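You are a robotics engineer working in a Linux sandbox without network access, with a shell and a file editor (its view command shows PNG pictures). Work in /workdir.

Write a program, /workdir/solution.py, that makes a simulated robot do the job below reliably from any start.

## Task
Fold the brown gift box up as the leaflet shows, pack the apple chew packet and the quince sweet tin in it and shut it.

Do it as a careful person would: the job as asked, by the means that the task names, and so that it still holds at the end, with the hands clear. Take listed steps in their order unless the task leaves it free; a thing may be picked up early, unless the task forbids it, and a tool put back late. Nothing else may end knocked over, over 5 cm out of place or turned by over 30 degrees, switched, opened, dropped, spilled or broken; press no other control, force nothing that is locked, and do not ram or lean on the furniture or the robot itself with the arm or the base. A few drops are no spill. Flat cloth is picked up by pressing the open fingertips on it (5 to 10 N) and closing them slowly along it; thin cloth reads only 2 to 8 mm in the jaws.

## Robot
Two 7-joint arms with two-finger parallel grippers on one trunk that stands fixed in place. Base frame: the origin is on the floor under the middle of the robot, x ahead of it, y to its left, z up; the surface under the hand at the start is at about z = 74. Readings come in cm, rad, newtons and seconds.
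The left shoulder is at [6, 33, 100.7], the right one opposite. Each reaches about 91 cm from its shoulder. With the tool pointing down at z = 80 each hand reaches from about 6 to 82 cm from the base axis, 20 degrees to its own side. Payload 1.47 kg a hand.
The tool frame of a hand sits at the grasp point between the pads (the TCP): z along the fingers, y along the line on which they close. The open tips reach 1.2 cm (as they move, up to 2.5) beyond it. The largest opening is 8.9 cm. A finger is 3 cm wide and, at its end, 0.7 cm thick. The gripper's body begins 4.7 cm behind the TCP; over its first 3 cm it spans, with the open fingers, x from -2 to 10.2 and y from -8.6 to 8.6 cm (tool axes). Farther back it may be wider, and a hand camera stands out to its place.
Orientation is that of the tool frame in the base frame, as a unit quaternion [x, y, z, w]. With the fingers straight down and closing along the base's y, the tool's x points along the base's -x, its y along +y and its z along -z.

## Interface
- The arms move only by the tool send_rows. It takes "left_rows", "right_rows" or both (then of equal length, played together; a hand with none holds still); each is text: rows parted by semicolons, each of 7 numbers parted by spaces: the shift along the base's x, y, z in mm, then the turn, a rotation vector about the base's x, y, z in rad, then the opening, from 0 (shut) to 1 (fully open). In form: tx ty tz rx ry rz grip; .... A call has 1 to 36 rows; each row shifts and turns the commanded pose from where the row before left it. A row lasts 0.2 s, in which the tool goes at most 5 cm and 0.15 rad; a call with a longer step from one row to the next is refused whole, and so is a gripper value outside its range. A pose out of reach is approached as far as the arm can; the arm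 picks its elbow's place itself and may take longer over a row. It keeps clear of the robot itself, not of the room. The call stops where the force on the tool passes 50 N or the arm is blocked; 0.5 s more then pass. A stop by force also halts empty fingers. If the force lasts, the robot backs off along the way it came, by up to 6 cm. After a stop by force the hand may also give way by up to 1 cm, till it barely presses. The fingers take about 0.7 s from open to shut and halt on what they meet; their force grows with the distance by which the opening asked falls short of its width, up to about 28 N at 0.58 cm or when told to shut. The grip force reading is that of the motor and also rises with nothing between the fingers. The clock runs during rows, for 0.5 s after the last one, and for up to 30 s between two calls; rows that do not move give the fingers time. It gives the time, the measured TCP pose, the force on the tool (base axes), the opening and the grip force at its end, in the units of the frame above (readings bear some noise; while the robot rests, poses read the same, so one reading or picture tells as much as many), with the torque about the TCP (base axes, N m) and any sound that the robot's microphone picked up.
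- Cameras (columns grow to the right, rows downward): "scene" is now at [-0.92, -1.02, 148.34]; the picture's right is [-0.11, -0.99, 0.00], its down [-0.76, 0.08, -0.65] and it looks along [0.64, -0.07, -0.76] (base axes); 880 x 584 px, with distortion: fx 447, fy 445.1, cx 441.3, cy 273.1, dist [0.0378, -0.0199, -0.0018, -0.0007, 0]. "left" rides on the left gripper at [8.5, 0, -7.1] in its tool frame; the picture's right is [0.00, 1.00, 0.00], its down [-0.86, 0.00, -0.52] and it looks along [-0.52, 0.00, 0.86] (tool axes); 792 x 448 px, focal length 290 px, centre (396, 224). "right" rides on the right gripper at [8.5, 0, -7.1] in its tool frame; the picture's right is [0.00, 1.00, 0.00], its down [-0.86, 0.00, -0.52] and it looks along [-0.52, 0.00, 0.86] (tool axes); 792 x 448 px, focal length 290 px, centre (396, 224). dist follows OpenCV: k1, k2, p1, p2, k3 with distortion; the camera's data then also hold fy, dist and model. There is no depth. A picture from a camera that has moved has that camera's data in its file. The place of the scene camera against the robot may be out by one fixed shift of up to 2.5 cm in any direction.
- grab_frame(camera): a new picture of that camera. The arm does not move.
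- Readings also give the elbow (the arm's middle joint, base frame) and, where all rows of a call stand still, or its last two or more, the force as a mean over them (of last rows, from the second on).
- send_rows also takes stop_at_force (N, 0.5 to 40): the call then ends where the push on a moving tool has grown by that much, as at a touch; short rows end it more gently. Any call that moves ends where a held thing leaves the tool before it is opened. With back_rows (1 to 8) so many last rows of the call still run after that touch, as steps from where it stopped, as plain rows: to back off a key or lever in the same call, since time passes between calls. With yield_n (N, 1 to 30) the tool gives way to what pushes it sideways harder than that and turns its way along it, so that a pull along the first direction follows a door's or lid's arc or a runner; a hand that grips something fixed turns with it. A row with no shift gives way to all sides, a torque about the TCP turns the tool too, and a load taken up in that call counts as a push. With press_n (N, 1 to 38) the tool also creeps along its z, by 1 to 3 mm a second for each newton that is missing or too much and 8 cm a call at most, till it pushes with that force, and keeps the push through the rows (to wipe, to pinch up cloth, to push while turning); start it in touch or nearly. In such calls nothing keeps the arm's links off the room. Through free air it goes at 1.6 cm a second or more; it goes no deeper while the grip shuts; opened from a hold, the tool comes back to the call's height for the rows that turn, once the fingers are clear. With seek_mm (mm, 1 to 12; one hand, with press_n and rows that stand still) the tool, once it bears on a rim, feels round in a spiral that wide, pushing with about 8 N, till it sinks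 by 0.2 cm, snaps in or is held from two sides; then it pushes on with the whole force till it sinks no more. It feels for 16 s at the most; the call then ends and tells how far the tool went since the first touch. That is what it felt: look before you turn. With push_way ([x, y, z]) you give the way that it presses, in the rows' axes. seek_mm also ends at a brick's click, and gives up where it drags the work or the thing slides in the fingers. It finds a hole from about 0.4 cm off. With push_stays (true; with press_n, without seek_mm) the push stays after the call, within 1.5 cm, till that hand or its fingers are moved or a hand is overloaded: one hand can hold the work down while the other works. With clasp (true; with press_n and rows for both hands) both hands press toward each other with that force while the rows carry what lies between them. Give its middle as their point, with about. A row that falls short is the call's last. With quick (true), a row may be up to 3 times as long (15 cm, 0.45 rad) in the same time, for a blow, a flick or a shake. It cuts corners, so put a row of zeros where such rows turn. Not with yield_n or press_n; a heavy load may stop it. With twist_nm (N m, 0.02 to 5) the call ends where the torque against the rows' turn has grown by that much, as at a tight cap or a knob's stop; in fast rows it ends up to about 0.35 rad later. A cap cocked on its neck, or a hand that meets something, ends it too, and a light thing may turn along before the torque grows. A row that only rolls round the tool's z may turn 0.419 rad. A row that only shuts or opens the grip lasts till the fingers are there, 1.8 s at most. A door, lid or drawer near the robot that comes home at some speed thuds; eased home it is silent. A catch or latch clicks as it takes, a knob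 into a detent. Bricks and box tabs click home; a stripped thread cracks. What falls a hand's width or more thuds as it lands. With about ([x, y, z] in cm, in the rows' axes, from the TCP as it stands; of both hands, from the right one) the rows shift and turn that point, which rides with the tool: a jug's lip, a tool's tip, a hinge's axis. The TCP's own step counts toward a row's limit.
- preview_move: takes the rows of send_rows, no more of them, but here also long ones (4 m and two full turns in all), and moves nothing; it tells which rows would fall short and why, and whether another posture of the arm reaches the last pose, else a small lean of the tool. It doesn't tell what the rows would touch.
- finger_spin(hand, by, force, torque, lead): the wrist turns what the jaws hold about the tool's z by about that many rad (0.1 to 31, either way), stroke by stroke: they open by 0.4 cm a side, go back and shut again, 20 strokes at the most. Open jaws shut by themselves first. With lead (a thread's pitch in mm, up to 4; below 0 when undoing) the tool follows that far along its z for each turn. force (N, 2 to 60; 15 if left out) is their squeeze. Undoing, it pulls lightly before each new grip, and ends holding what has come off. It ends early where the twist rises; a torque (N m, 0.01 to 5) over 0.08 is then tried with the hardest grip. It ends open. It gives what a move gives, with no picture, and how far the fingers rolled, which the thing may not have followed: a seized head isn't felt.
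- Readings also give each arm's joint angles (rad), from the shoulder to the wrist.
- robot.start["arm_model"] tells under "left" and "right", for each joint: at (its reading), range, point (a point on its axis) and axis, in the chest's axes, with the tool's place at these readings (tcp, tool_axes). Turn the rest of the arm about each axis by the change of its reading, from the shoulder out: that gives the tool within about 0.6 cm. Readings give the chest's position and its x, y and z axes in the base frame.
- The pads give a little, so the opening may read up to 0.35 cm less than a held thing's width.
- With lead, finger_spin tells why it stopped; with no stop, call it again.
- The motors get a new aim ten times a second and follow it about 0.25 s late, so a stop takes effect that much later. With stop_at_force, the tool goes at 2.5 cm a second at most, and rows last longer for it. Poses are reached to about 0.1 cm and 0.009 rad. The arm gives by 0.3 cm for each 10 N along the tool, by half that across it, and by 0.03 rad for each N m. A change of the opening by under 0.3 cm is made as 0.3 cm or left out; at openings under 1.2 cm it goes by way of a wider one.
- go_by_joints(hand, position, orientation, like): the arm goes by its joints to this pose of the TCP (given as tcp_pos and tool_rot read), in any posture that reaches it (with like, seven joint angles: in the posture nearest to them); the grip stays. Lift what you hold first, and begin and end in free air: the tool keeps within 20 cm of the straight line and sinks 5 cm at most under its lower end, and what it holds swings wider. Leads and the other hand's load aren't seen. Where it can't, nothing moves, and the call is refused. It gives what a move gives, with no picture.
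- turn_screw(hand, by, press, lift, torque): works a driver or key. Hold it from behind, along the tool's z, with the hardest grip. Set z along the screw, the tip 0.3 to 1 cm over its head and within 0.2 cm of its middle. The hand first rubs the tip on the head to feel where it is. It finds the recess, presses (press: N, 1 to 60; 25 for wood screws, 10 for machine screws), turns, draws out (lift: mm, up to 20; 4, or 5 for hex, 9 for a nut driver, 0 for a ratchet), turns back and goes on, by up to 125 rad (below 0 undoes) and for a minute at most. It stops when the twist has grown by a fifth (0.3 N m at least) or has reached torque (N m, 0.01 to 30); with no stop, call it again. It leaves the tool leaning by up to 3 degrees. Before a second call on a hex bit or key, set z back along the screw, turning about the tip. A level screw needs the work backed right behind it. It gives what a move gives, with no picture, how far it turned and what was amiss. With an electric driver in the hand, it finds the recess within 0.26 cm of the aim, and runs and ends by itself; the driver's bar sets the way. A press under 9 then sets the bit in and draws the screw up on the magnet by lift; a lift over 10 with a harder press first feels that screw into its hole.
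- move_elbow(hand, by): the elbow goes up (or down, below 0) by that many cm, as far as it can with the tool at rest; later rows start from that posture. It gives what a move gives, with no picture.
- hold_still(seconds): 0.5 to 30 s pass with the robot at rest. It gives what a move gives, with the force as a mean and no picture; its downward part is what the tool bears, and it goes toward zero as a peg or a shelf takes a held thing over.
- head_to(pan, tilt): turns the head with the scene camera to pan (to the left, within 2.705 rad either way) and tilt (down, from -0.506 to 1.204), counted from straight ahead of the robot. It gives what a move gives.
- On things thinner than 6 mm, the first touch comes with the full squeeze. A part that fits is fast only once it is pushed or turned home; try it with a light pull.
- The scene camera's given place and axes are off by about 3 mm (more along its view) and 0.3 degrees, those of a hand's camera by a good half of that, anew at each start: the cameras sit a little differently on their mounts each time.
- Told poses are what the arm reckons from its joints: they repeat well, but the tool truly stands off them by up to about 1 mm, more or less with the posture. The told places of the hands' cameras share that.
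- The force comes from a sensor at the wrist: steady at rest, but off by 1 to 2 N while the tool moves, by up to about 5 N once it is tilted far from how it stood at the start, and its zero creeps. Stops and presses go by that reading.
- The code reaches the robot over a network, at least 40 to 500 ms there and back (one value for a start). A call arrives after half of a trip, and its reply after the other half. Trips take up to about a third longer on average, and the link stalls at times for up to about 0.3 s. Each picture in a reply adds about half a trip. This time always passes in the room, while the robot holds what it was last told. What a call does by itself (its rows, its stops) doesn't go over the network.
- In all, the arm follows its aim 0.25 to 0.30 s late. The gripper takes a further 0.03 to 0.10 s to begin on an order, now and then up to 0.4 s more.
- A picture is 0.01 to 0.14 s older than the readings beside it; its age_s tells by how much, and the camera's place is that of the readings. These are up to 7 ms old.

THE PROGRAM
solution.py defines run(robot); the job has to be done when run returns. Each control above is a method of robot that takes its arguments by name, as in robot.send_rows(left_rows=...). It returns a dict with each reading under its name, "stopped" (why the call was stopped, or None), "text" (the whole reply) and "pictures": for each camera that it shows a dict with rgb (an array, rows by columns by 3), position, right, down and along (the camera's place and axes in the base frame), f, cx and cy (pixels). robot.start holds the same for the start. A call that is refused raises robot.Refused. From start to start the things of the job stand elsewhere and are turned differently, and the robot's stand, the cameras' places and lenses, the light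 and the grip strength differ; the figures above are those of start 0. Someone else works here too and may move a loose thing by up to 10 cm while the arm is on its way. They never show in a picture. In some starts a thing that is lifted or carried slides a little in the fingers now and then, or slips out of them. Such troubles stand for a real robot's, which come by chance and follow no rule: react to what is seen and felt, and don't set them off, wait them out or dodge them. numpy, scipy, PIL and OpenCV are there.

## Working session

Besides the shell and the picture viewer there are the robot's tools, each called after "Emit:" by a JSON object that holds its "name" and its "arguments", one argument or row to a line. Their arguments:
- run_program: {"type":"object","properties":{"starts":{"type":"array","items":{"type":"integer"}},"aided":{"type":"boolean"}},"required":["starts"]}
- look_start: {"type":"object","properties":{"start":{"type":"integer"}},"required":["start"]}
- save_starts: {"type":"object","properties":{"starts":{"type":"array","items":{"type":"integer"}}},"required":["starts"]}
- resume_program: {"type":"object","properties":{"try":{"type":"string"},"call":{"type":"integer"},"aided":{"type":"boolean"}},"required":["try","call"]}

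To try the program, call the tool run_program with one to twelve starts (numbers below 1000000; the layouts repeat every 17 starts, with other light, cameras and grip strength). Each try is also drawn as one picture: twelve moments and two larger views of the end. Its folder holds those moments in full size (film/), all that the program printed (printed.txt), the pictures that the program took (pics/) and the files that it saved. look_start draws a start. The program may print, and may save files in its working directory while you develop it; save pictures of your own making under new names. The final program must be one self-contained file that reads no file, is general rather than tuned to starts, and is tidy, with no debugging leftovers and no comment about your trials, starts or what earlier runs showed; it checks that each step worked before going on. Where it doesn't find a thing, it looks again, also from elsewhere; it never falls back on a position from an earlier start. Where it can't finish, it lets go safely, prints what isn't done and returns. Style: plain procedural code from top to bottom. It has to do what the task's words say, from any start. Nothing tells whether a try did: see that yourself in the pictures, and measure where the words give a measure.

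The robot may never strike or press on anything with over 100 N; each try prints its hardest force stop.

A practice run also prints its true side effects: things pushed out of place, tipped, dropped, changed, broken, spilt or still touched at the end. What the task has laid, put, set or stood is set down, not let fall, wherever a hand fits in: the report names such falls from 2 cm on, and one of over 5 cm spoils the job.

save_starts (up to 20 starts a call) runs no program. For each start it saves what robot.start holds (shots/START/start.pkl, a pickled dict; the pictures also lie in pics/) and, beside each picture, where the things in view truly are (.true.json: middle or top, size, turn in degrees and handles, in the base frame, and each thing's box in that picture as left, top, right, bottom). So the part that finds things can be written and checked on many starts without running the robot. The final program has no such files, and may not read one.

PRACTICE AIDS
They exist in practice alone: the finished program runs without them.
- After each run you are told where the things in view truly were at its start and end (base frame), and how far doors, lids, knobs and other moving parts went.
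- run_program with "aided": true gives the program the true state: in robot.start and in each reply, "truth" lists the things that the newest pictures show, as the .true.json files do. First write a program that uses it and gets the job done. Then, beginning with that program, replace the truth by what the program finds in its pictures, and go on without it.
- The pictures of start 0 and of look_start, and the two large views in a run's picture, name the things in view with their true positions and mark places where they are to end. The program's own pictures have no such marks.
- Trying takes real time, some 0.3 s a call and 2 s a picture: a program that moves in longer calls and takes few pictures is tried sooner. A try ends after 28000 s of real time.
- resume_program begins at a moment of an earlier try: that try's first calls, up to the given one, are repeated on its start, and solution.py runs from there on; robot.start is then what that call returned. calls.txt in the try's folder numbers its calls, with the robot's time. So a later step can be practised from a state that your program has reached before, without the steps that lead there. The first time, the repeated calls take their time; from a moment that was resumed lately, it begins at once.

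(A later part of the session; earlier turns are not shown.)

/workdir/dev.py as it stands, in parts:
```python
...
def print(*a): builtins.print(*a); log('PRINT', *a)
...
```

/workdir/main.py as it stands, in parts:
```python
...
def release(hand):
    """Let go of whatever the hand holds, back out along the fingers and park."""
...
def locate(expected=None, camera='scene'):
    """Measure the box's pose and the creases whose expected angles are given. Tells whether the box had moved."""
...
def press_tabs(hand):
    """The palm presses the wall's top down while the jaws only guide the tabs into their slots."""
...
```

```bash
cd /workdir && sed -n 800,1120p main.py
```

```text
    go(hand, under, step=2)
    go(other, level, turn=.04)
    go(hand, *[scooping(hand, *key) for key in ((20, 48, 0), (30, 50, 0), (40, 53, 0), (50, 56, 0), (60, 60, 1.5),
                                                (70, 60, 3), (80, 60, 4.5), (90, 60, 5))], step=1.5)
    way = [rolling(hand, *key) for key in (
        (15, 5, 3.6, 60), (30, 5, 3.6, 60), (45, 4.7, 3.7, 60), (60, 4.4, 3.9), (75, 4.1, 4.1), (90, 3.7, 4.3),
        (105, 3.2, 4.4), (120, 2.6, 4.6), (135, 1.9, 4.8), (150, 1.4, 5), (165, 1.2, 5), (180, 1.2, 5))]
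    go(hand, *way[:3], turn=.06, step=1)
    go(hand, *way[3:10], turn=.06)
    S['angles'].update({hand + ' outer': 70, hand + ' top': 60, hand + ' inner': 60})
    go(hand, opened(way[10], 0), opened(way[11], 0), turn=.06)
    pinch_side(hand)
    wait(2)


def press_tabs(hand):
    """The palm presses the wall's top down while the jaws only guide the tabs into their slots."""
    go(hand, opened(shifted(here(hand), v=-.5 * SIDE[hand]), width(hand) + 1.1))
    unload(hand)
    go(hand, astride(hand, 8, here(hand)[2]), turn=.08, step=1)
    go(hand, *[astride(hand, 7.7, .9)] * 2)
    for force in (12, 25, 38):
        if force < 38 or S['clicks'] < 2:
            press(hand, force)
    wait(2)


def fold_side(hand):
    s, other = SIDE[hand], OTHER[hand]
    first = S['angles'].get(other + ' top') != 90
    release(hand)
    if first:
        hold_front(other)
        bend_front(other, 90)
        carry_home(other)
    else:
        hold_side(other)
    if hand + ' top' in S['angles']:
        hold_side(hand)
    else:
        S['clicks'] = 0
        roll_side_over(hand)
    press_tabs(hand)
    if S['clicks'] < 2:
        grip(hand, 0)
        press(hand, 38)
        wait(3)
        if S['clicks'] < 2 and first:
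            # While the back wall leans, its ear stands too high for the wall's top to come down.
            release(other)
            way = [pushing(BACK_CREASE - 5 * s * Y, X, Z, 19, a, side_tool(other, 60)) for a in (72, 81, 90, 99)]
            travel(other, shifted(way[0], 0, -14 * s, 2), shifted(way[0], 0, -6 * s, 1))
            go(other, *way)
            press(hand, 38)
            wait(2)
            go(other, way[0], shifted(way[0], 0, -14 * s, 2))
        require(S['clicks'] >= 2, 'the %s tabs have not clicked home' % hand)
        press_tabs(hand)
    S['angles'].update({hand + ' ' + name: 90 for name in ('outer', 'top', 'inner', 'front ear', 'back ear')},
                       front=90, back=89)
    release(other)
    grip(hand, width(hand) + 1.1)
    unload(hand)
    go(hand, astride(hand, 8.2, 2, .5))
    pinch_side(hand)


# ---------------------------------------------------------------- wings and tuck flap

def fold_wing(hand):
    s = SIDE[hand]
    if S['holds'].get(hand) != 'side':
        release(hand)
    hold_side(OTHER[hand])
    release(hand)
    locate()
    keys = np.array([(0, 0, 4.2), (15, 1.2, 4.2), (30, 1.9, 4.2), (50, 1.7, 4.1), (70, 1.1, 3.9), (90, .3, 3.8),
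                     (110, -.4, 3.8), (130, -1.2, 3.8), (155, -2.1, 3.8)])
    way = []
    for angle in range(-25, 156, 12):
        sway, radius = [np.interp(angle, keys[:, 0], column) for column in keys.T[1:]]
        R = rot(Z, s * np.interp(angle, (90, 155), (0, 25))) @ side_tool(hand, 60)
        way.append(pushing(LID_CREASE + [-sway, 7.71 * s, 4.6], Y * s, -X, radius, angle, R))
    push_flap_in(hand, way)
    locate({hand + ' wing': 97})
    require(S['angles'][hand + ' wing'] > 72, 'the %s wing does not stay in' % hand)


def lid_edge(lid, v):
    """A point on the tuck flap's crease, with the lid at this angle."""
    return LID_CREASE + rot(Y, -lid) @ [0, v, LID_LENGTH]


def flap_jaws(lid, flap, opening):
    T = rot(Y, -lid - flap)
    return tips_at(lid_edge(lid, 2.5) + 2.1 * T[:, 2], T @ side_tool('left', 25), opening)


def fold_tuck_flap():
    """Pinch the flap and roll it forward, drawing the lid back so that it stays clear of the box's mouth."""
    release('left')
    hold_side('right')
    lid, flap = S['angles'].get('lid', 0), S['angles'].get('flap', 0)
    wide = shifted(flap_jaws(lid, flap, 8.5), 1.4 * cos(lid + flap), 0, .6)
    travel('left', drawn_back(wide, 7))
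    go('left', wide, step=2)
    go('left', *[shifted(flap_jaws(lid, flap, opening), opening / 6) for opening in (6, 4, 2, 1.2, 1.2, 0)])
    S['holds']['left'] = 'front'
    require(width('left') > .12, 'the tuck flap is not in the jaws')
    go('left', *[shifted(flap_jaws(*key[:2], 0), key[2]) for key in np.linspace([lid, flap, 0], [-56, 135, .3], 16)])
    wait(5)
    go('left', *[shifted(flap_jaws(*key[:2], 0), key[2]) for key in np.linspace([-56, 135, .3], [-30, 72, .15], 8)])
    release('left')
    release('right')
    locate({'lid': -23, 'flap': 73})
    require(S['angles']['lid'] < -10 and S['angles']['flap'] > 55, 'the tuck flap does not stay folded')


# ---------------------------------------------------------------- packing

def in_box(point):
    u, v, _ = S['R'].T @ (point - S['C'])
    return abs(u) < 4 and abs(v) < 6


def search_item(name):
    """Look for an item from one place after another, beginning on the side where it was seen last."""
    seen = S['sightings'][name]
    hands = HANDS if seen and seen[0][1] > 0 else HANDS[::-1]
    for x, y, z in ((60, 33, 104), (50, 6, 108), (65, 20, 110), (62, 45, 108), (48, 28, 106)):
        for hand in hands:
            release(OTHER[hand])
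            travel(hand, camera_over([x, y * SIDE[hand], z], [x + 3, y * SIDE[hand], TABLE]))
            found = find_item(picture(hand), name, TABLE)
            if found:
                S['sightings'][name] = found
                return found
    raise RuntimeError('the %s is not to be found' % name)


def item_pose(hand, middle, item_heading, opening):
    """Jaws across an item, leaning as they must in the box to keep the hand off the lid."""
    s = SIDE[hand]
    R = rot(Z, (item_heading + 55 * s + 90) % 180 - 90 + 35 * s) @ rot(Y, -10) @ side_tool(hand, 0)
    return middle + .7 * Z - R[:, 2] * tip_reach(opening), R, opening


def over_box(hand, u, z, opening, out=0):
    return item_pose(hand, in_base([u, out * SIDE[hand], z]), heading(S['R'][:, 1]), opening)


def pick_item(hand, name, found):
    across = ITEMS[name]['size'][1]
    opening = across + 1.3 if in_box(found[0]) else 8.4
    for _ in range(3):
        travel(hand, shifted(item_pose(hand, *found, opening), z=10))
        before, found = found, find_item(picture(hand), name, found[0][2])
        require(found, 'the %s has been moved' % name)
        if np.linalg.norm(found[0] - before[0]) < 1.5:
            break
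    pose = item_pose(hand, *found, across)
    go(hand, opened(shifted(pose, z=7), opening))
    require(not go(hand, opened(pose, opening), step=.5, stop_at_force=8), 'something is in the way of the fingers')
    go(hand, *[opened(pose, across + .6)] * 2)
    S['holds'][hand] = 'item'
    grip(hand, across - .15)
    check_held(hand, name)
    go(hand, shifted(here(hand), z=3), step=1.5)
    check_held(hand, name)


def check_held(hand, name):
    if not .08 < width(hand) - here(hand)[2] < 1:
        S['holds'][hand] = 'item' if width(hand) - here(hand)[2] >= 1 else None
        raise RuntimeError('the %s is not in the jaws' % name)


def set_in_box(hand, name, floor):
    """Carry the item low to the box's side, lift it over the wall, and let go once it is borne."""
    squeeze = here(hand)[2]
    travel(hand, over_box(hand, -1, 3, squeeze, 22))
    check_held(hand, name)
    locate()
    way = [over_box(hand, u, z, squeeze, out)
           for u, out, z in ((-1, 21, 5), (-1, 14, 12.8), (-1, 0, 10.8), (.4, 0, 7.5))]
    go(hand, *way, step=2.5)
    check_held(hand, name)
    if not go(hand, *[over_box(hand, .6, z, squeeze) for z in (6.5, floor + .7)], step=.5, stop_at_force=8):
        go(hand, over_box(hand, .6, floor - .2, squeeze), step=.1, stop_at_force=3)
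    if here(hand)[0][2] > over_box(hand, .6, floor + 1.8, squeeze)[0][2]:
        go(hand, *way[::-1], step=2.5)
        raise RuntimeError('the %s does not go into the box' % name)
    grip(hand, squeeze + .85)
    S['holds'][hand] = None
    go(hand, shifted(here(hand), z=5), step=2)


def pack(name):
    floor = CARD + ITEM_HEIGHT * len(S['packed'])
    middle, item_heading = search_item(name)
    hand = 'left' if middle[1] > S['C'][1] else 'right'
    release(OTHER[hand])
    across = ITEMS[name]['size'][1]
    if not in_box(middle):
        pick_item(hand, name, (middle, item_heading))
        set_in_box(hand, name, floor)
    travel(hand, over_box(hand, -1.4, 11.3, across + .7))
    found = find_item(picture(hand), name, TABLE + floor)
    release(hand)
    require(found and in_box(found[0]), 'the %s does not lie in the box' % name)
    S['packed'].append(name)


# ---------------------------------------------------------------- shutting

def behind_lid(lid, inset, opening, lean, pitch=0):
    """The rear fingertip on the lid's outer face, inset from its edge; the other one stands ahead of it."""
    point = lid_edge(lid, -1) + rot(Y, -lid) @ [MID, 0, -inset]
    point[0] = max(point[0], lid_edge(lid, -1)[0] + MID)
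    T = rot(Y, -pitch)
    return tips_at(point + T @ [-opening / 2, 0, 1.5 * sin(lean)], T @ side_tool('right', lean), opening)


def tucking(lid, inset, flap, gap, down):
    """One fingertip on the lid, inset from its edge; the other so far down the tuck flap and a gap off it."""
    rear = lid_edge(lid, -1) + rot(Y, -lid) @ [MID, 0, -inset]
    front = lid_edge(lid, -1) + rot(Y, -lid - flap) @ [MID + gap, 0, down]
    T = rot(Y, -heading((rear - front)[::2]))
    return tips_at((rear + front) / 2 + T @ [0, 0, 1.5 * sin(20)], T @ side_tool('right', 20),
                   np.linalg.norm(rear - front))


def hold_rim():
    """The left jaws nudge the box, take the top corner of its wall between them and press it down."""
    pose = tips_at([0, 8.63 - .725 * cos(65), 6.75 - .725 * sin(65)], tool(180, 65, 90), 1.45)
    approach('left', shifted(pose, 0, 7, 3))
    go('left', shifted(pose, v=2))
    go('left', pose, shifted(pose, z=-.3), step=.5)
    S['C'] = in_base(-.35 * Y)
    press('left', 30)


def shut_lid():
    """Swing the lid down, squeezing the tuck flap in behind the front wall on the way, and press it home."""
    hold_rim()
    way = [behind_lid(lid, 2.2, 8.4, lean)
           for lid, lean in ((-33, 35), (-22, 35), (-11, 33), (0, 30), (10, 27), (20, 24))]
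    travel('right', drawn_back(way[0], 8))
    go('right', *way, step=2)
    go('right', *[tucking(*key) for key in (
        (30, 2.6, 78, 1.2, 6), (38, 3.2, 78, 1, 5), (44, 3.8, 80, .3, 3.8), (47, 4, 95, 0, 3.3), (50, 4, 108, 0, 3.2),
        (53, 4, 117, 0, 3.2), (58, 4, 118, 0, 3.2), (62, 4, 116, 0, 3.2), (66, 4, 113, 0, 3.1))], step=1.5)
    way = [behind_lid(*key, 15, 15) for key in ((68, 3.8, 5.5), (72, 3.4, 6), (77, 3, 6), (82, 2.6, 6), (87, 2.4, 6))]
    require(not go('right', *way, step=.5, stop_at_force=15), 'the lid has caught on the rim')
    press('right', 4)
    press('right', 10)
    wait(5)
    release('right')
    release('left')
    S['angles'].update(lid=91, flap=89)
    wait(3)
    locate()
    require(lid_is_shut(picture('scene')), 'the lid does not stay shut')


# ---------------------------------------------------------------- the job

STEPS = (
    ('finding the box', survey),
    ('raising the front wall', raise_front),
    ('raising the back wall', raise_back),
    ('creasing the front wall', crease_front),
    ('creasing the back wall', crease_back),
    ('folding the right ears', fold_ears, 'right'),
    ('folding the left ears', fold_ears, 'left'),
    ('folding the right side wall', fold_side, 'right'),
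    ('folding the left side wall', fold_side, 'left'),
    ('folding the right wing', fold_wing, 'right'),
    ('folding the left wing', fold_wing, 'left'),
    ('folding the tuck flap', fold_tuck_flap),
    ('packing the apple chew packet', pack, 'apple chew packet'),
    ('packing the quince sweet tin', pack, 'quince sweet tin'),
    ('shutting the lid', shut_lid))


def clear_hands():
    for hand in sorted(HANDS, key=lambda h: S['holds'].get(h) is not None):
        for _ in range(2):
            try:
                release(hand)
            except (RuntimeError, S['robot'].Refused) as trouble:
                print('While letting go: %s.' % trouble)


def attempt(what, step, *arguments):
    """Do one step; after a trouble let go, look anew and begin the step again. Tells whether it is done."""
    for _ in range(5):
        try:
            if step is not survey and not S['holds']:
                bring_home()
            step(*arguments)
            return True
        except (RuntimeError, S['robot'].Refused) as trouble:
            print('While %s: %s.' % (what, trouble))
            clear_hands()
    return False


def run(robot):
    S.clear()
    S.update(robot=robot, readings=dict(robot.start), clicks=0, holds={}, pressing=set(), angles={}, packed=[])
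    S['aim'] = {hand: (None, None, FULLY_OPEN) for hand in HANDS}
    for hand in HANDS:
        take_reading_as_aim(hand)
    for i, step in enumerate(STEPS):
        if not attempt(*step):
            print('Not done: %s.' % ', '.join(left[0] for left in STEPS[i:]))
            return
    print('The box is folded, packed and shut.')
```

```bash
cd /workdir; cat dev.py; ls runs | tail -20
```

```text
# ---- dev logging
import pickle, inspect, builtins, time, traceback
np.set_printoptions(precision=2, suppress=True, linewidth=200)
LOG = open('log.txt', 'w'); D = {'n': 0, 'calls': 0, 'seen': {}, 'margin': 9}
LIM = np.array([[-3.054, 3.054], [-2.02, 2.06], [-3.054, 3.054], [-0.05, 3.159], [-3.054, 3.054], [-1.658, 3.107], [-3.054, 3.054]])
def log(*a): builtins.print(*a, file=LOG, flush=True)
def print(*a): builtins.print(*a); log('PRINT', *a)
def truth(r):
    t = r.get('truth', []); return t.get('things', t) if isinstance(t, dict) else t
def short(n): return ''.join(w[0] for w in n.replace('wall', '').replace('lid wing', 'wing').replace('tuck flap', 'P').split())
def tline(T):
    return ' '.join(('%.1f,%.1f,%.0f' % (*a['centre'][:2], a['yaw'] + 90) + (' t%d' % a['tilt'] if a['tilt'] > 1 else '')) if a['name'] == 'brown gift box' else '%s=%.0f' % (short(a['name'][15:]), a['now']) for a in T if a['name'] == 'brown gift box' or 'now' in a and abs(a['now']) > 2.9)
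def who():
    return '<'.join(f.function for f in inspect.stack(0)[2:8] if f.function not in ('go', 'call', '_call', 'attempt', 'run', '_run', '<module>', 'step'))[:40]
_call = call
def call(control, **k):
    r = _call(control, **k); D['calls'] += 1
    D['seen'].update({a['name']: a for a in truth(r)})
    h = k.get('hand') or ('left' if 'left_rows' in k else 'right' if 'right_rows' in k else None)
    if h:
        q = np.array(r[h + '_joint angles']); m = np.minimum(q - LIM[:, 0], LIM[:, 1] - q)
        log('. %d %.0fs %s %s p%s F%s w%.2f g%.0f q%s | %s' % (D['calls'], r['clock'], who(), h[0], np.round(r[h + '_tcp_pos'], 1), np.round(r[h + '_force']), r[h + '_width'], r[h + '_grip_force'], q.round(1), tline(truth(r))))
        if m.min() < .1: log('LIMIT', who(), h, q)
    if r.get('heard'): log('HEARD', D['calls'], r['heard'])
    if r['stopped']: log('STOP', D['calls'], who(), r['stopped'][:70])
    for key in r:
        if 'reach' in key: log('REACH', D['calls'], who(), str(r[key])[:130])
    if control == 'grab_frame':
        D['n'] += 1; p = dict(r['pictures'][k['camera']]); p['rgb'] = cv2.imencode('.png', p['rgb'])[1]
        pickle.dump(dict(pics={k['camera']: p}, truth={a['name']: a for a in truth(r)}, seen=dict(D['seen']), S={n: v for n, v in S.items() if n not in ('robot', 'readings')}, where=who()), open('d%02d.pkl' % D['n'], 'wb'))
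    return r
_fit = fit_box
def fit_box(*a):
    f = _fit(*a); D.setdefault('fits', []).append('%.2f,%.2f,%.1f q%.0f' % (*f[0][:2], heading(f[1][:, 0]), f[2])); return f
_locate = locate
def locate(expected=None, camera='scene'):
    b = '%.2f,%.2f,%.1f' % (*S['C'][:2], heading(S['R'][:, 0])); D['fits'] = []
    try: return _locate(expected, camera)
    finally: log('LOC d%d' % D['n'], who(), 'was', b, 'fit', D['fits'][0], 'far', D['fits'][1].split()[1], {short(n): int(S['angles'][n]) for n in expected or {}}, '|', tline(truth(S['readings'])))
_find = find_item
def find_item(pic, name, level):
    f = _find(pic, name, level); t = D['seen'].get(name)
    log('ITEM d%d' % D['n'], name[:5], f and (f[0], round(f[1])), t and (t['centre'], t['yaw'])); return f
_attempt = attempt
def attempt(what, *a):
    log('STEP', what, 'call', D['calls'], '%.0fs' % S['readings']['clock'])
    pickle.dump({n: v for n, v in S.items() if n not in ('robot', 'readings')}, open('s%d.pkl' % D['calls'], 'wb'))
    ok = _attempt(what, *a)
    if what == 'finding the box' and ok: log('SURVEY', D['fits'], S['C'], heading(S['R'][:, 0]), S['edge'], S['scene error'][1], tline(D['seen'].values()))
    return ok
028_start101
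028_start105
028_start108
028_start112
029_start101
029_start105
029_start108
029_start112
030_start103
030_start106
030_start108
030_start112
031_start204
031_start206
031_start209
031_start211
031_start212
031_start213
031_start215
031_start216
```

```bash
cd /workdir && grep -E "STEP|press_tabs|pinch_side|hold_side|release" runs/030_start103/log.txt | sed -E 's/ q\[[^]]*\]//' | awk '/folding the right side/,/packing the apple/' | cut -c1-230 | tail -62
```

```text
STEP folding the right side wall call 122 289s
. 123 293s travel<unload<release<fold_side r p[ 53.9 -18.7  77.3] F[ 0. -0.  0.] w6.00 g0 | 54.2,0.0,0 rbe=82 rfe=81 rw=11 lbe=82 lfe=83
STOP 123 travel<unload<release<fold_side stopped in row 3 (right hand): the held thing left the tool; the comma
. 124 295s travel<unload<release<fold_side r p[ 54.  -18.7  79.4] F[-0. -0. -0.] w6.00 g0 | 54.2,0.0,0 rbe=82 rfe=81 rw=11 lbe=82 lfe=83
. 125 296s release<fold_side r p[ 54.  -23.9  85.5] F[-0. -1. -0.] w6.00 g0 | 54.2,0.0,0 rw=11 lbe=82 lfe=83 rfe=81 rbe=82
. 126 298s travel<park<release<fold_side r p[ 48.  -30.1  97.9] F[ 0. -0. -0.] w6.00 g0 | 54.2,0.0,0 lbe=82 lfe=83 b=80 f=70 rw=11
. 127 298s go_by_joints<park<release<fold_side r p[ 48. -30.  98.] F[ 0. -0.  0.] w6.00 g0 | 54.2,0.0,0 lbe=82 lfe=83 b=80 f=70 rw=11
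. 128 300s release<hold_front<fold_side l p[56.1 31.3 83.3] F[ 0.  1. -0.] w0.00 g23 | 54.2,0.0,0 lbe=82 lfe=83 rw=11 rfe=81 rbe=82
. 129 302s travel<park<release<hold_front<fold_side l p[47.9 30.  97.9] F[ 0.  1. -1.] w0.00 g22 | 54.2,0.0,0 rw=11 lfe=83 rfe=81 lbe=82 rbe=82
. 130 302s go_by_joints<park<release<hold_front<fol l p[48. 30. 98.] F[ 0.  1. -0.] w0.00 g22 | 54.2,0.0,0 rw=11 lfe=83 rfe=81 rbe=82 lbe=82
. 148 340s grip<pinch_side<roll_side_over<fold_side r p[53.3 -8.2 78.1] F[-0. -2.  5.] w1.07 g28 | 54.0,0.3,0 ri=114 ro=90 rfe=90 rt=66 rbe=90 f=90 lfe=83 lbe=82 b=80 rw=11
. 150 344s press_tabs<fold_side r p[53.2 -7.8 77.7] F[ 1. -2.  0.] w2.20 g1 | 53.9,0.1,0 ri=112 ro=90 rfe=90 rt=58 rbe=90 f=90 lfe=83 lbe=82 b=81 rw=11
. 151 346s press_tabs<fold_side r p[55.2 -7.9 79.4] F[-1.  1.  0.] w2.15 g1 | 53.9,0.1,0 rt=54 ri=109 ro=89 rbe=89 rfe=89 f=89 lfe=83 rw=11 b=81 lbe=82
. 152 347s press_tabs<fold_side r p[55.3 -8.5 79.2] F[-2.  2.  3.] w0.95 g3 | 53.9,0.1,0 rt=59 ri=120 ro=90 rbe=90 rfe=90 f=89 lfe=83 rw=11 b=81 lbe=82
. 153 348s press<press_tabs<fold_side r p[55.3 -8.5 78.9] F[-0.  1. -0.] w0.93 g3 | 53.9,0.0,0 ri=119 rt=61 ro=90 rbe=90 rfe=90 f=89 lfe=83 rw=11 b=81 lbe=82
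STOP 153 press<press_tabs<fold_side stopped in row 3 (right hand): the held thing left the tool; the comma
. 154 349s press<press_tabs<fold_side r p[55.3 -8.5 78.8] F[-2. -1.  4.] w0.93 g4 | 53.9,0.1,0 ri=119 rt=61 ro=90 rbe=90 rfe=90 f=89 lfe=83 rw=11 b=81 lbe=82
. 155 350s press<press_tabs<fold_side r p[55.3 -8.4 78.6] F[-6. -6. 24.] w0.93 g3 | 54.0,0.2,0 ri=114 ro=90 rt=66 rbe=90 rfe=90 f=90 lfe=83 rw=11 b=81 lbe=82
. 156 351s press<press_tabs<fold_side r p[55.3 -8.3 78.4] F[-10. -10.  38.] w0.95 g5 | 54.0,0.2,0 ri=109 ro=90 rt=70 rbe=90 rfe=90 f=90 lfe=83 rw=11 b=82 lbe=82
. 158 355s grip<release<fold_side l p[48.5  4.6 79.4] F[0. 0. 0.] w3.40 g0 | 54.0,0.3,1 ri=96 ro=90 rbe=90 rt=85 rfe=90 f=90 lfe=83 rw=11 b=83 lbe=82
. 159 357s release<fold_side l p[48.6  7.9 86.6] F[0. 0. 0.] w3.40 g0 | 54.0,0.3,1 ri=90 ro=90 rbe=90 rt=91 rfe=90 rw=11 b=87 lfe=83 f=90 lbe=82
. 160 359s travel<park<release<fold_side l p[47.9 29.9 98. ] F[0. 0. 0.] w3.40 g0 | 54.0,0.3,1 ri=89 ro=90 rbe=90 rt=92 rfe=90 rw=11 b=88 f=90 lbe=82 lfe=83
. 161 360s go_by_joints<park<release<fold_side l p[48. 30. 98.] F[1. 1. 0.] w3.40 g0 | 54.0,0.3,1 ri=88 ro=90 rbe=90 rt=92 rfe=90 rw=11 b=88 f=90 lbe=82 lfe=83
. 165 364s grip<pinch_side<fold_side r p[55.3 -8.4 79.6] F[-1. -0.  0.] w0.95 g28 | 54.0,0.1,0 rt=93 ro=90 ri=88 rbe=90 rfe=90 rw=11 b=88 f=90 lbe=82 lfe=83
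STEP folding the left side wall call 165 364s
. 175 387s grip<pinch_side<roll_side_over<fold_side l p[53.3  7.8 78.4] F[-1. -1.  8.] w2.45 g26 | 54.0,0.1,0 li=74 rt=93 lo=90 lt=89 lfe=92 ro=90 ri=88 rbe=90 lbe=92 rfe=90 rw=11 f=90
. 178 394s press_tabs<fold_side l p[53.2  7.8 77.7] F[-0.  3. -0.] w2.33 g2 | 54.0,0.0,0 li=102 lo=90 rt=92 lfe=90 ri=88 ro=90 lt=77 rbe=90 lbe=90 rfe=90 rw=11 f=90
. 179 397s press_tabs<fold_side l p[55.3  7.9 79.3] F[-1.  2.  0.] w2.33 g1 | 54.0,0.1,0 rt=92 lt=79 li=100 lo=90 ri=88 ro=90 lbe=90 rbe=90 lfe=90 rfe=90 rw=11
. 180 398s press_tabs<fold_side l p[55.3  8.5 79.2] F[0. 2. 4.] w0.95 g2 | 54.0,0.0,0 rt=92 lt=80 li=100 lo=90 ri=88 ro=90 lbe=90 rbe=90 lfe=90 rfe=90 rw=11
. 181 399s press<press_tabs<fold_side l p[55.3  8.5 78.8] F[0. 2. 5.] w0.95 g4 | 54.0,0.0,0 rt=92 li=100 lt=81 lo=90 lbe=90 ri=88 ro=90 rbe=90 lfe=90 rfe=90 rw=11
. 182 400s press<press_tabs<fold_side l p[55.3  8.4 78.4] F[-5.  7. 23.] w0.95 g4 | 54.0,0.0,0 rt=92 li=94 lo=90 lt=87 lbe=90 ri=88 ro=90 rbe=90 lfe=90 rfe=90 rw=11
. 184 404s grip<release<fold_side r p[55.2 -8.4 79.7] F[-0. -0.  0.] w2.35 g0 | 54.0,0.0,-1 rt=91 li=92 lo=90 lt=89 lbe=90 ri=88 ro=90 rbe=90 lfe=90 rfe=90 rw=11
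. 185 405s release<fold_side r p[50.3 -8.5 86. ] F[-1. -0. -0.] w2.35 g0 | 54.0,-0.1,-1 li=92 lo=90 lbe=90 lt=89 lfe=90 rt=91 rw=11 rfe=90 ri=88 ro=90 b=89
. 186 409s travel<park<release<fold_side r p[ 47.9 -29.8  98.2] F[-0.  0. -0.] w2.35 g0 | 54.0,-0.1,-1 li=91 lo=90 lbe=90 lt=89 lfe=90 b=89 f=90 ri=88 rbe=90 rt=91
. 187 411s go_by_joints<park<release<fold_side r p[ 47.9 -30.   98. ] F[-0. -0. -0.] w2.35 g0 | 54.0,-0.1,-1 li=89 lo=90 lbe=90 lt=91 lfe=90 b=89 f=90 ri=88 rbe=90 rt=91
. 191 415s grip<pinch_side<fold_side l p[55.4  8.4 79.6] F[-0.  1.  1.] w0.95 g28 | 53.9,0.0,0 lt=90 li=90 lo=90 lbe=90 lfe=90 b=89 f=90 ri=88 rt=91
STEP folding the right wing call 191 415s
STEP folding the left wing call 197 433s
. 198 437s release<hold_side<fold_wing r p[ 54.6 -31.2  92.1] F[-0. -1. -0.] w0.00 g23 | 53.9,0.0,0 lt=90 li=90 lo=90 lbe=90 lfe=90 b=89 f=90 ri=88 rt=91
. 199 438s travel<park<release<hold_side<fold_wing r p[ 48. -30.  98.] F[-1. -0. -0.] w0.00 g22 | 53.9,0.0,0 lt=90 li=90 lo=90 lbe=90 lfe=90 b=89 f=90 ri=88 rt=91
. 200 439s go_by_joints<park<release<hold_side<fold r p[ 48. -30.  98.] F[-0. -0. -0.] w0.00 g22 | 53.9,0.0,0 lt=90 li=90 lo=90 lbe=90 lfe=90 b=89 f=90 ri=88 rt=91
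. 201 443s travel<approach<hold_side<fold_wing r p[49.6 -8.9 86.6] F[-0. -1.  0.] w3.48 g0 | 53.9,0.0,0 lt=90 li=90 lo=90 lbe=90 lfe=90 rt=91 rw=95 rfe=90 b=89 ro=90 ri=88
LOC d27 approach<hold_side<fold_wing was 53.69,-0.37,0.5 fit 53.69,-0.37,0.5 q56 far q56 {} | 53.9,0.0,0 lt=90 li=90 lo=90 lbe=90 lfe=90 rt=91 rw=95 rfe=90 b=89 ro=90 ri=88
. 203 447s hold_side<fold_wing r p[55.  -8.8 79.6] F[-0. -0.  0.] w3.48 g0 | 53.9,0.0,0 rt=91 lt=90 ro=90 ri=88 li=90 lo=90 lbe=90 rbe=90 rfe=90 lfe=90 rw=95
. 204 448s grip<pinch_side<hold_side<fold_wing r p[55.  -8.7 79.6] F[-0.  2.  0.] w0.95 g28 | 53.9,-0.1,0 rt=91 lt=90 ri=90 ro=90 li=90 lo=90 lbe=90 rbe=90 rfe=90 lfe=90 rw=95
. 205 449s grip<release<fold_wing l p[55.3  8.4 79.6] F[0. 1. 1.] w2.35 g0 | 53.9,-0.3,0 rt=91 lt=89 ri=90 ro=90 lo=90 li=90 lbe=90 rbe=90 rfe=90 lfe=90 rw=95
. 206 450s release<fold_wing l p[50.4  8.5 86. ] F[-0.  1.  1.] w2.35 g0 | 53.9,-0.3,0 rt=91 ri=90 ro=90 rbe=90 rfe=90 rw=95 lt=89 lfe=90 li=90 lo=90 b=89
. 207 454s travel<park<release<fold_wing l p[48.  30.  98.1] F[0. 0. 0.] w2.35 g0 | 53.9,-0.3,0 rt=91 ri=90 ro=90 rbe=90 rfe=90 rw=95 b=89 f=90 li=90 lt=89
. 208 456s go_by_joints<park<release<fold_wing l p[48. 30. 98.] F[0. 1. 0.] w2.35 g0 | 53.9,-0.3,0 rt=91 ri=90 ro=90 rbe=90 rfe=90 rw=95 b=89 f=90 li=90 lt=89
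STEP folding the tuck flap call 214 474s
. 215 477s release<fold_tuck_flap l p[54.2 30.6 92.1] F[1. 1. 0.] w0.00 g23 | 53.9,-0.3,0 rt=90 ri=90 ro=90 rbe=90 rfe=90 rw=95 b=89 f=90 li=90 lt=89
. 216 479s travel<park<release<fold_tuck_flap l p[47.9 30.  98. ] F[0. 1. 0.] w0.00 g23 | 53.9,-0.3,0 rt=90 ri=90 ro=90 rbe=90 rfe=90 rw=95 b=89 f=90 li=90 lt=89
. 217 480s go_by_joints<park<release<fold_tuck_flap l p[48.1 30.1 98.1] F[0. 1. 0.] w0.00 g22 | 53.9,-0.3,0 rt=90 ri=90 ro=90 rbe=90 rfe=90 rw=95 b=89 f=90 li=90 lt=89
. 224 498s grip<release<fold_tuck_flap l p[61.6  3.5 92.5] F[0. 1. 1.] w3.40 g0 | 53.9,-0.3,0 rt=90 ri=90 ro=90 rbe=90 P=68 rfe=90 lw=98 rw=95 l=-23 b=91 f=90 lt=89
. 225 500s release<fold_tuck_flap l p[56.7  6.7 97.9] F[0. 1. 1.] w3.40 g0 | 53.9,-0.3,0 rt=90 ri=90 ro=90 rbe=90 rfe=90 rw=95 b=91 P=68 f=90 l=-23 lw=98 li=90
. 226 502s travel<park<release<fold_tuck_flap l p[47.9 30.1 98.1] F[0. 0. 0.] w3.40 g0 | 53.9,-0.3,0 rt=90 ri=90 ro=90 rbe=90 rfe=90 rw=95 b=91 f=90 l=-23 P=68 li=90 lt=89
. 227 504s go_by_joints<park<release<fold_tuck_flap l p[48. 30. 98.] F[0. 0. 0.] w3.40 g0 | 53.9,-0.3,0 rt=90 ri=90 ro=90 rbe=90 rfe=90 rw=95 b=91 f=90 l=-23 P=68 li=90 lt=89
. 228 505s grip<release<fold_tuck_flap r p[55.  -8.8 79.6] F[-0. -1.  0.] w2.35 g0 | 53.9,-0.3,0 rt=89 ri=90 ro=90 rbe=90 rfe=90 rw=95 b=91 f=90 l=-23 P=68 li=90 lt=89
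. 229 506s release<fold_tuck_flap r p[50.  -8.8 85.9] F[ 0. -1. -0.] w2.35 g0 | 53.9,-0.3,0 rt=89 rfe=90 rw=95 ri=90 ro=90 rbe=90 f=90 l=-23 b=91 P=68 lw=98 lt=89
. 230 510s travel<park<release<fold_tuck_flap r p[ 47.9 -30.   98.1] F[-0. -1. -0.] w2.35 g0 | 53.9,-0.3,0 rw=95 lw=98 rt=89 lt=89 rfe=90 ro=90 lfe=90 lo=90 ri=90 li=90 rbe=90 lbe=90
. 231 511s go_by_joints<park<release<fold_tuck_flap r p[ 48.1 -30.1  98. ] F[-0. -1. -0.] w2.35 g0 | 53.9,-0.3,0 rw=95 lw=98 rt=89 lt=89 rfe=90 ro=90 lfe=90 lo=90 ri=90 li=90 rbe=90 lbe=90
STEP packing the apple chew packet call 232 511s
```

```bash
cd /workdir && python - <<'E'
s=open('main.py').read()
old="""    release('left')
    release('right')
    locate({'lid': -23, 'flap': 73})"""
new="""    release('left')
    press_tabs('right')
    release('right')
    locate({'lid': -23, 'flap': 73})"""
assert s.count(old)==1
open('main.py','w').write(s.replace(old,new))
E
cp main.py solution.py; python -c "import solution"; python -c "print([(n,n%17) for n in (302,303,304,305,309,310,311,314,315,317,318,324)])"
```

```text
[(302, 13), (303, 14), (304, 15), (305, 16), (309, 3), (310, 4), (311, 5), (314, 8), (315, 9), (317, 11), (318, 12), (324, 1)]
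```

Emit:
{"name": "run_program", "arguments": {
  "starts": [302,303,304,305,309,310,311,314,315,317,318,324]
}}

```text
start 302: the program ran to its end; ended at 706 s after 320 calls; force stops 0; side effects: none; picture: runs/032_start302/film.png
truly, at the start (base frame, cm): brown gift box middle [53.3, -3.7, 74.1], turned -85.0 degrees; apple chew packet middle [68.6, -41.5, 74.9], turned 68.0 degrees; brown gift box inside top [53.7, -3.7, 74.3], turned -85.0 degrees; quince sweet tin middle [64.8, 34.1, 74.9], turned 18.0 degrees; brown gift box left inner wall middle [51.7, 14.9, 74.1], turned to 0.0 degrees (shut 90.0, open 0.0); brown gift box left front ear middle [44.1, 6.4, 74.1], turned to -0.0 degrees (shut 90.0, open 0.0); brown gift box left wall top middle [52.0, 11.5, 74.1], turned to 0.0 degrees (shut 90.0, open 0.0); brown gift box left outer wall middle [52.3, 8.2, 74.1], turned to -0.0 degrees (shut 90.0, open 0.0); brown gift box left back ear middle [60.7, 7.8, 74.1], turned to 0.0 degrees (shut 90.0, open 0.0); brown gift box front wall middle [44.9, -4.4, 74.1], turned to 0.0 degrees (shut 90.0, open 0.0); brown gift box right front ear middle [45.9, -15.2, 74.1], turned to -0.0 degrees (shut 90.0, open 0.0); brown gift box right inner wall middle [54.8, -22.2, 74.1], turned to 0.0 degrees (shut 90.0, open 0.0); brown gift box right wall top middle [54.6, -18.9, 74.1], turned to 0.0 degrees (shut 90.0, open 0.0); brown gift box right outer wall middle [54.3, -15.6, 74.1], turned to -0.0 degrees (shut 90.0, open 0.0); brown gift box back wall middle [61.7, -3.0, 74.1], turned to -0.0 degrees (shut 90.0, open 0.0); brown gift box left lid wing middle [69.2, 7.6, 74.1], turned to 0.0 degrees (shut 90.0, open 0.0)
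truly, at the end (base frame, cm): brown gift box middle [54.1, -0.9, 74.1], turned -90.0 degrees; apple chew packet middle [54.6, -0.7, 75.2], turned 90.0 degrees; brown gift box inside top [54.5, -0.9, 74.3], turned -90.0 degrees; quince sweet tin middle [54.3, -0.8, 77.0], turned -91.0 degrees; brown gift box right wall top middle [54.0, -9.4, 80.3], turned to 88.4 degrees (shut 90.0, open 0.0); brown gift box left wall top middle [54.1, 7.7, 80.2], turned to 93.0 degrees (shut 90.0, open 0.0); brown gift box right front ear middle [51.0, -9.4, 77.1], turned to 89.5 degrees (shut 90.0, open 0.0); brown gift box right outer wall middle [54.0, -9.7, 77.2], turned to 89.5 degrees (shut 90.0, open 0.0); brown gift box right inner wall middle [54.0, -9.0, 77.3], turned to 91.0 degrees (shut 90.0, open 0.0); brown gift box right lid wing middle [54.1, -8.4, 77.8], turned to 93.6 degrees (shut 90.0, open 0.0); brown gift box left front ear middle [51.0, 7.7, 77.1], turned to 89.5 degrees (shut 90.0, open 0.0); brown gift box left outer wall middle [54.1, 8.0, 77.2], turned to 89.6 degrees (shut 90.0, open 0.0); brown gift box left inner wall middle [54.1, 7.3, 77.2], turned to 86.3 degrees (shut 90.0, open 0.0); brown gift box left lid wing middle [54.2, 6.5, 77.8], turned to 98.3 degrees (shut 90.0, open 0.0); brown gift box left back ear middle [57.1, 7.6, 77.0], turned to 89.5 degrees (shut 90.0, open 0.0); brown gift box lid middle [54.1, -0.9, 80.0], turned to 91.3 degrees (shut 90.0, open 0.0)
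truly, parts that move: brown gift box left inner wall turns from 90 (shut) to 0 (open) degrees: 0 at the start, 0 to 109.9 on the way, 86.3 at the end; brown gift box left front ear turns from 90 (shut) to 0 (open) degrees: -0 at the start, -0 to 144.2 on the way, 89.5 at the end; brown gift box left wall top turns from 90 (shut) to 0 (open) degrees: 0 at the start, -0.2 to 99.3 on the way, 93 at the end; brown gift box left outer wall turns from 90 (shut) to 0 (open) degrees: -0 at the start, -0 to 90.6 on the way, 89.6 at the end; brown gift box left back ear turns from 90 (shut) to 0 (open) degrees: 0 at the start, -16.8 to 141.3 on the way, 89.5 at the end; brown gift box front wall turns from 90 (shut) to 0 (open) degrees: 0 at the start, 0 to 127.1 on the way, 89.2 at the end; brown gift box right front ear turns from 90 (shut) to 0 (open) degrees: -0 at the start, -0 to 138.2 on the way, 89.5 at the end; brown gift box right inner wall turns from 90 (shut) to 0 (open) degrees: 0 at the start, 0 to 120.9 on the way, 91 at the end
The box is folded, packed and shut.

start 303: the program ran to its end; ended at 762 s after 325 calls; force stops 0; side effects: none; picture: runs/032_start303/film.png
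truly, at the start (base frame, cm): brown gift box middle [53.5, 9.8, 74.1], turned -94.0 degrees; apple chew packet middle [63.6, -25.5, 74.9], turned -86.0 degrees; brown gift box inside top [53.9, 9.7, 74.3], turned -94.0 degrees; quince sweet tin middle [69.3, 39.5, 74.9], turned -92.0 degrees; brown gift box left front ear middle [46.0, 21.2, 74.1], turned to -0.0 degrees (shut 90.0, open 0.0); brown gift box left wall top middle [54.6, 25.0, 74.1], turned to 0.0 degrees (shut 90.0, open 0.0); brown gift box left outer wall middle [54.4, 21.6, 74.1], turned to -0.0 degrees (shut 90.0, open 0.0); brown gift box left inner wall middle [54.9, 28.3, 74.1], turned to 0.0 degrees (shut 90.0, open 0.0); brown gift box front wall middle [45.1, 10.4, 74.1], turned to 0.0 degrees (shut 90.0, open 0.0); brown gift box left back ear middle [62.6, 20.0, 74.1], turned to 0.0 degrees (shut 90.0, open 0.0); brown gift box right front ear middle [44.4, -0.5, 74.1], turned to -0.0 degrees (shut 90.0, open 0.0); brown gift box back wall middle [61.9, 9.1, 74.1], turned to -0.0 degrees (shut 90.0, open 0.0)
truly, at the end (base frame, cm): brown gift box middle [54.2, -0.7, 74.1], turned -90.0 degrees; apple chew packet middle [54.8, -0.7, 75.2], turned -90.0 degrees; brown gift box inside top [54.6, -0.7, 74.3], turned -90.0 degrees; quince sweet tin middle [54.6, -0.6, 77.0], turned -90.0 degrees; brown gift box right wall top middle [54.2, -9.2, 80.3], turned to 88.5 degrees (shut 90.0, open 0.0); brown gift box left wall top middle [54.3, 7.8, 80.2], turned to 93.0 degrees (shut 90.0, open 0.0); brown gift box right front ear middle [51.1, -9.2, 77.1], turned to 89.5 degrees (shut 90.0, open 0.0); brown gift box right outer wall middle [54.2, -9.5, 77.2], turned to 89.5 degrees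 (shut 90.0, open 0.0); brown gift box right inner wall middle [54.2, -8.8, 77.3], turned to 90.9 degrees (shut 90.0, open 0.0); brown gift box right lid wing middle [54.3, -8.1, 77.8], turned to 97.4 degrees (shut 90.0, open 0.0); brown gift box left front ear middle [51.2, 7.9, 77.1], turned to 89.5 degrees (shut 90.0, open 0.0); brown gift box left outer wall middle [54.3, 8.2, 77.2], turned to 89.6 degrees (shut 90.0, open 0.0); brown gift box left inner wall middle [54.3, 7.5, 77.2], turned to 86.3 degrees (shut 90.0, open 0.0); brown gift box left lid wing middle [54.4, 6.7, 77.8], turned to 98.6 degrees (shut 90.0, open 0.0); brown gift box left back ear middle [57.3, 7.8, 77.0], turned to 89.5 degrees (shut 90.0, open 0.0); brown gift box lid middle [54.3, -0.7, 80.0], turned to 91.4 degrees (shut 90.0, open 0.0)
truly, parts that move: brown gift box left front ear turns from 90 (shut) to 0 (open) degrees: -0 at the start, -0 to 143.5 on the way, 89.5 at the end; brown gift box left wall top turns from 90 (shut) to 0 (open) degrees: 0 at the start, -0.2 to 99.2 on the way, 93 at the end; brown gift box left outer wall turns from 90 (shut) to 0 (open) degrees: -0 at the start, -0 to 90.5 on the way, 89.6 at the end; brown gift box left inner wall turns from 90 (shut) to 0 (open) degrees: 0 at the start, 0 to 106.8 on the way, 86.3 at the end; brown gift box front wall turns from 90 (shut) to 0 (open) degrees: 0 at the start, 0 to 127.5 on the way, 89.3 at the end; brown gift box left back ear turns from 90 (shut) to 0 (open) degrees: 0 at the start, -14.4 to 141.3 on the way, 89.5 at the end; brown gift box right front ear turns from 90 (shut) to 0 (open) degrees: -0 at the start, -0 to 137 on the way, 89.5 at the end; brown gift box back wall turns from 90 (shut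) to 0 (open) degrees: -0 at the start, -0.3 to 143 on the way, 91 at the end
The box is folded, packed and shut.

start 304: the program ran to its end; ended at 729 s after 328 calls; force stops 0; side effects: none; picture: runs/032_start304/film.png
truly, at the start (base frame, cm): brown gift box middle [52.5, 8.5, 74.1], turned -69.0 degrees; apple chew packet middle [62.1, -32.6, 74.9], turned 135.0 degrees; brown gift box inside top [52.9, 8.7, 74.3], turned -69.0 degrees; quince sweet tin middle [68.4, 40.1, 74.9], turned -33.0 degrees; brown gift box left back ear middle [56.3, 21.7, 74.1], turned to 0.0 degrees (shut 90.0, open 0.0); brown gift box left lid wing middle [64.6, 23.9, 74.1], turned to 0.0 degrees (shut 90.0, open 0.0); brown gift box left wall top middle [47.0, 22.8, 74.1], turned to 0.0 degrees (shut 90.0, open 0.0); brown gift box left inner wall middle [45.8, 25.9, 74.1], turned to 0.0 degrees (shut 90.0, open 0.0); brown gift box left outer wall middle [48.2, 19.6, 74.1], turned to -0.0 degrees (shut 90.0, open 0.0); brown gift box right front ear middle [48.7, -4.6, 74.1], turned to -0.0 degrees (shut 90.0, open 0.0); brown gift box back wall middle [60.4, 11.6, 74.1], turned to -0.0 degrees (shut 90.0, open 0.0); brown gift box lid middle [68.1, 14.6, 74.1], turned to -0.0 degrees (shut 90.0, open 0.0); brown gift box right inner wall middle [59.3, -8.8, 74.1], turned to 0.0 degrees (shut 90.0, open 0.0); brown gift box right wall top middle [58.1, -5.7, 74.1], turned to 0.0 degrees (shut 90.0, open 0.0); brown gift box right outer wall middle [56.9, -2.6, 74.1], turned to -0.0 degrees (shut 90.0, open 0.0); brown gift box tuck flap middle [75.5, 17.5, 74.1], turned to -0.0 degrees (shut 90.0, open 0.0)
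truly, at the end (base frame, cm): brown gift box middle [54.4, -1.4, 74.1], turned -90.0 degrees; apple chew packet middle [54.9, -1.3, 75.2], turned 89.0 degrees; brown gift box inside top [54.8, -1.4, 74.3], turned -90.0 degrees; quince sweet tin middle [54.6, -1.1, 77.0], turned -91.0 degrees; brown gift box right wall top middle [54.4, -9.9, 80.3], turned to 88.7 degrees (shut 90.0, open 0.0); brown gift box right front ear middle [51.3, -9.9, 77.1], turned to 89.5 degrees (shut 90.0, open 0.0); brown gift box right outer wall middle [54.4, -10.2, 77.2], turned to 89.5 degrees (shut 90.0, open 0.0); brown gift box left wall top middle [54.4, 7.2, 80.2], turned to 93.0 degrees (shut 90.0, open 0.0); brown gift box right lid wing middle [54.5, -9.0, 77.8], turned to 90.9 degrees (shut 90.0, open 0.0); brown gift box right inner wall middle [54.4, -9.5, 77.3], turned to 90.6 degrees (shut 90.0, open 0.0); brown gift box left front ear middle [51.4, 7.1, 77.1], turned to 89.5 degrees (shut 90.0, open 0.0); brown gift box left outer wall middle [54.4, 7.5, 77.2], turned to 89.6 degrees (shut 90.0, open 0.0); brown gift box left inner wall middle [54.4, 6.8, 77.2], turned to 86.3 degrees (shut 90.0, open 0.0); brown gift box left lid wing middle [54.5, 6.2, 77.8], turned to 94.2 degrees (shut 90.0, open 0.0); brown gift box left back ear middle [57.4, 7.1, 77.0], turned to 89.5 degrees (shut 90.0, open 0.0); brown gift box lid middle [54.5, -1.4, 80.0], turned to 91.1 degrees (shut 90.0, open 0.0)
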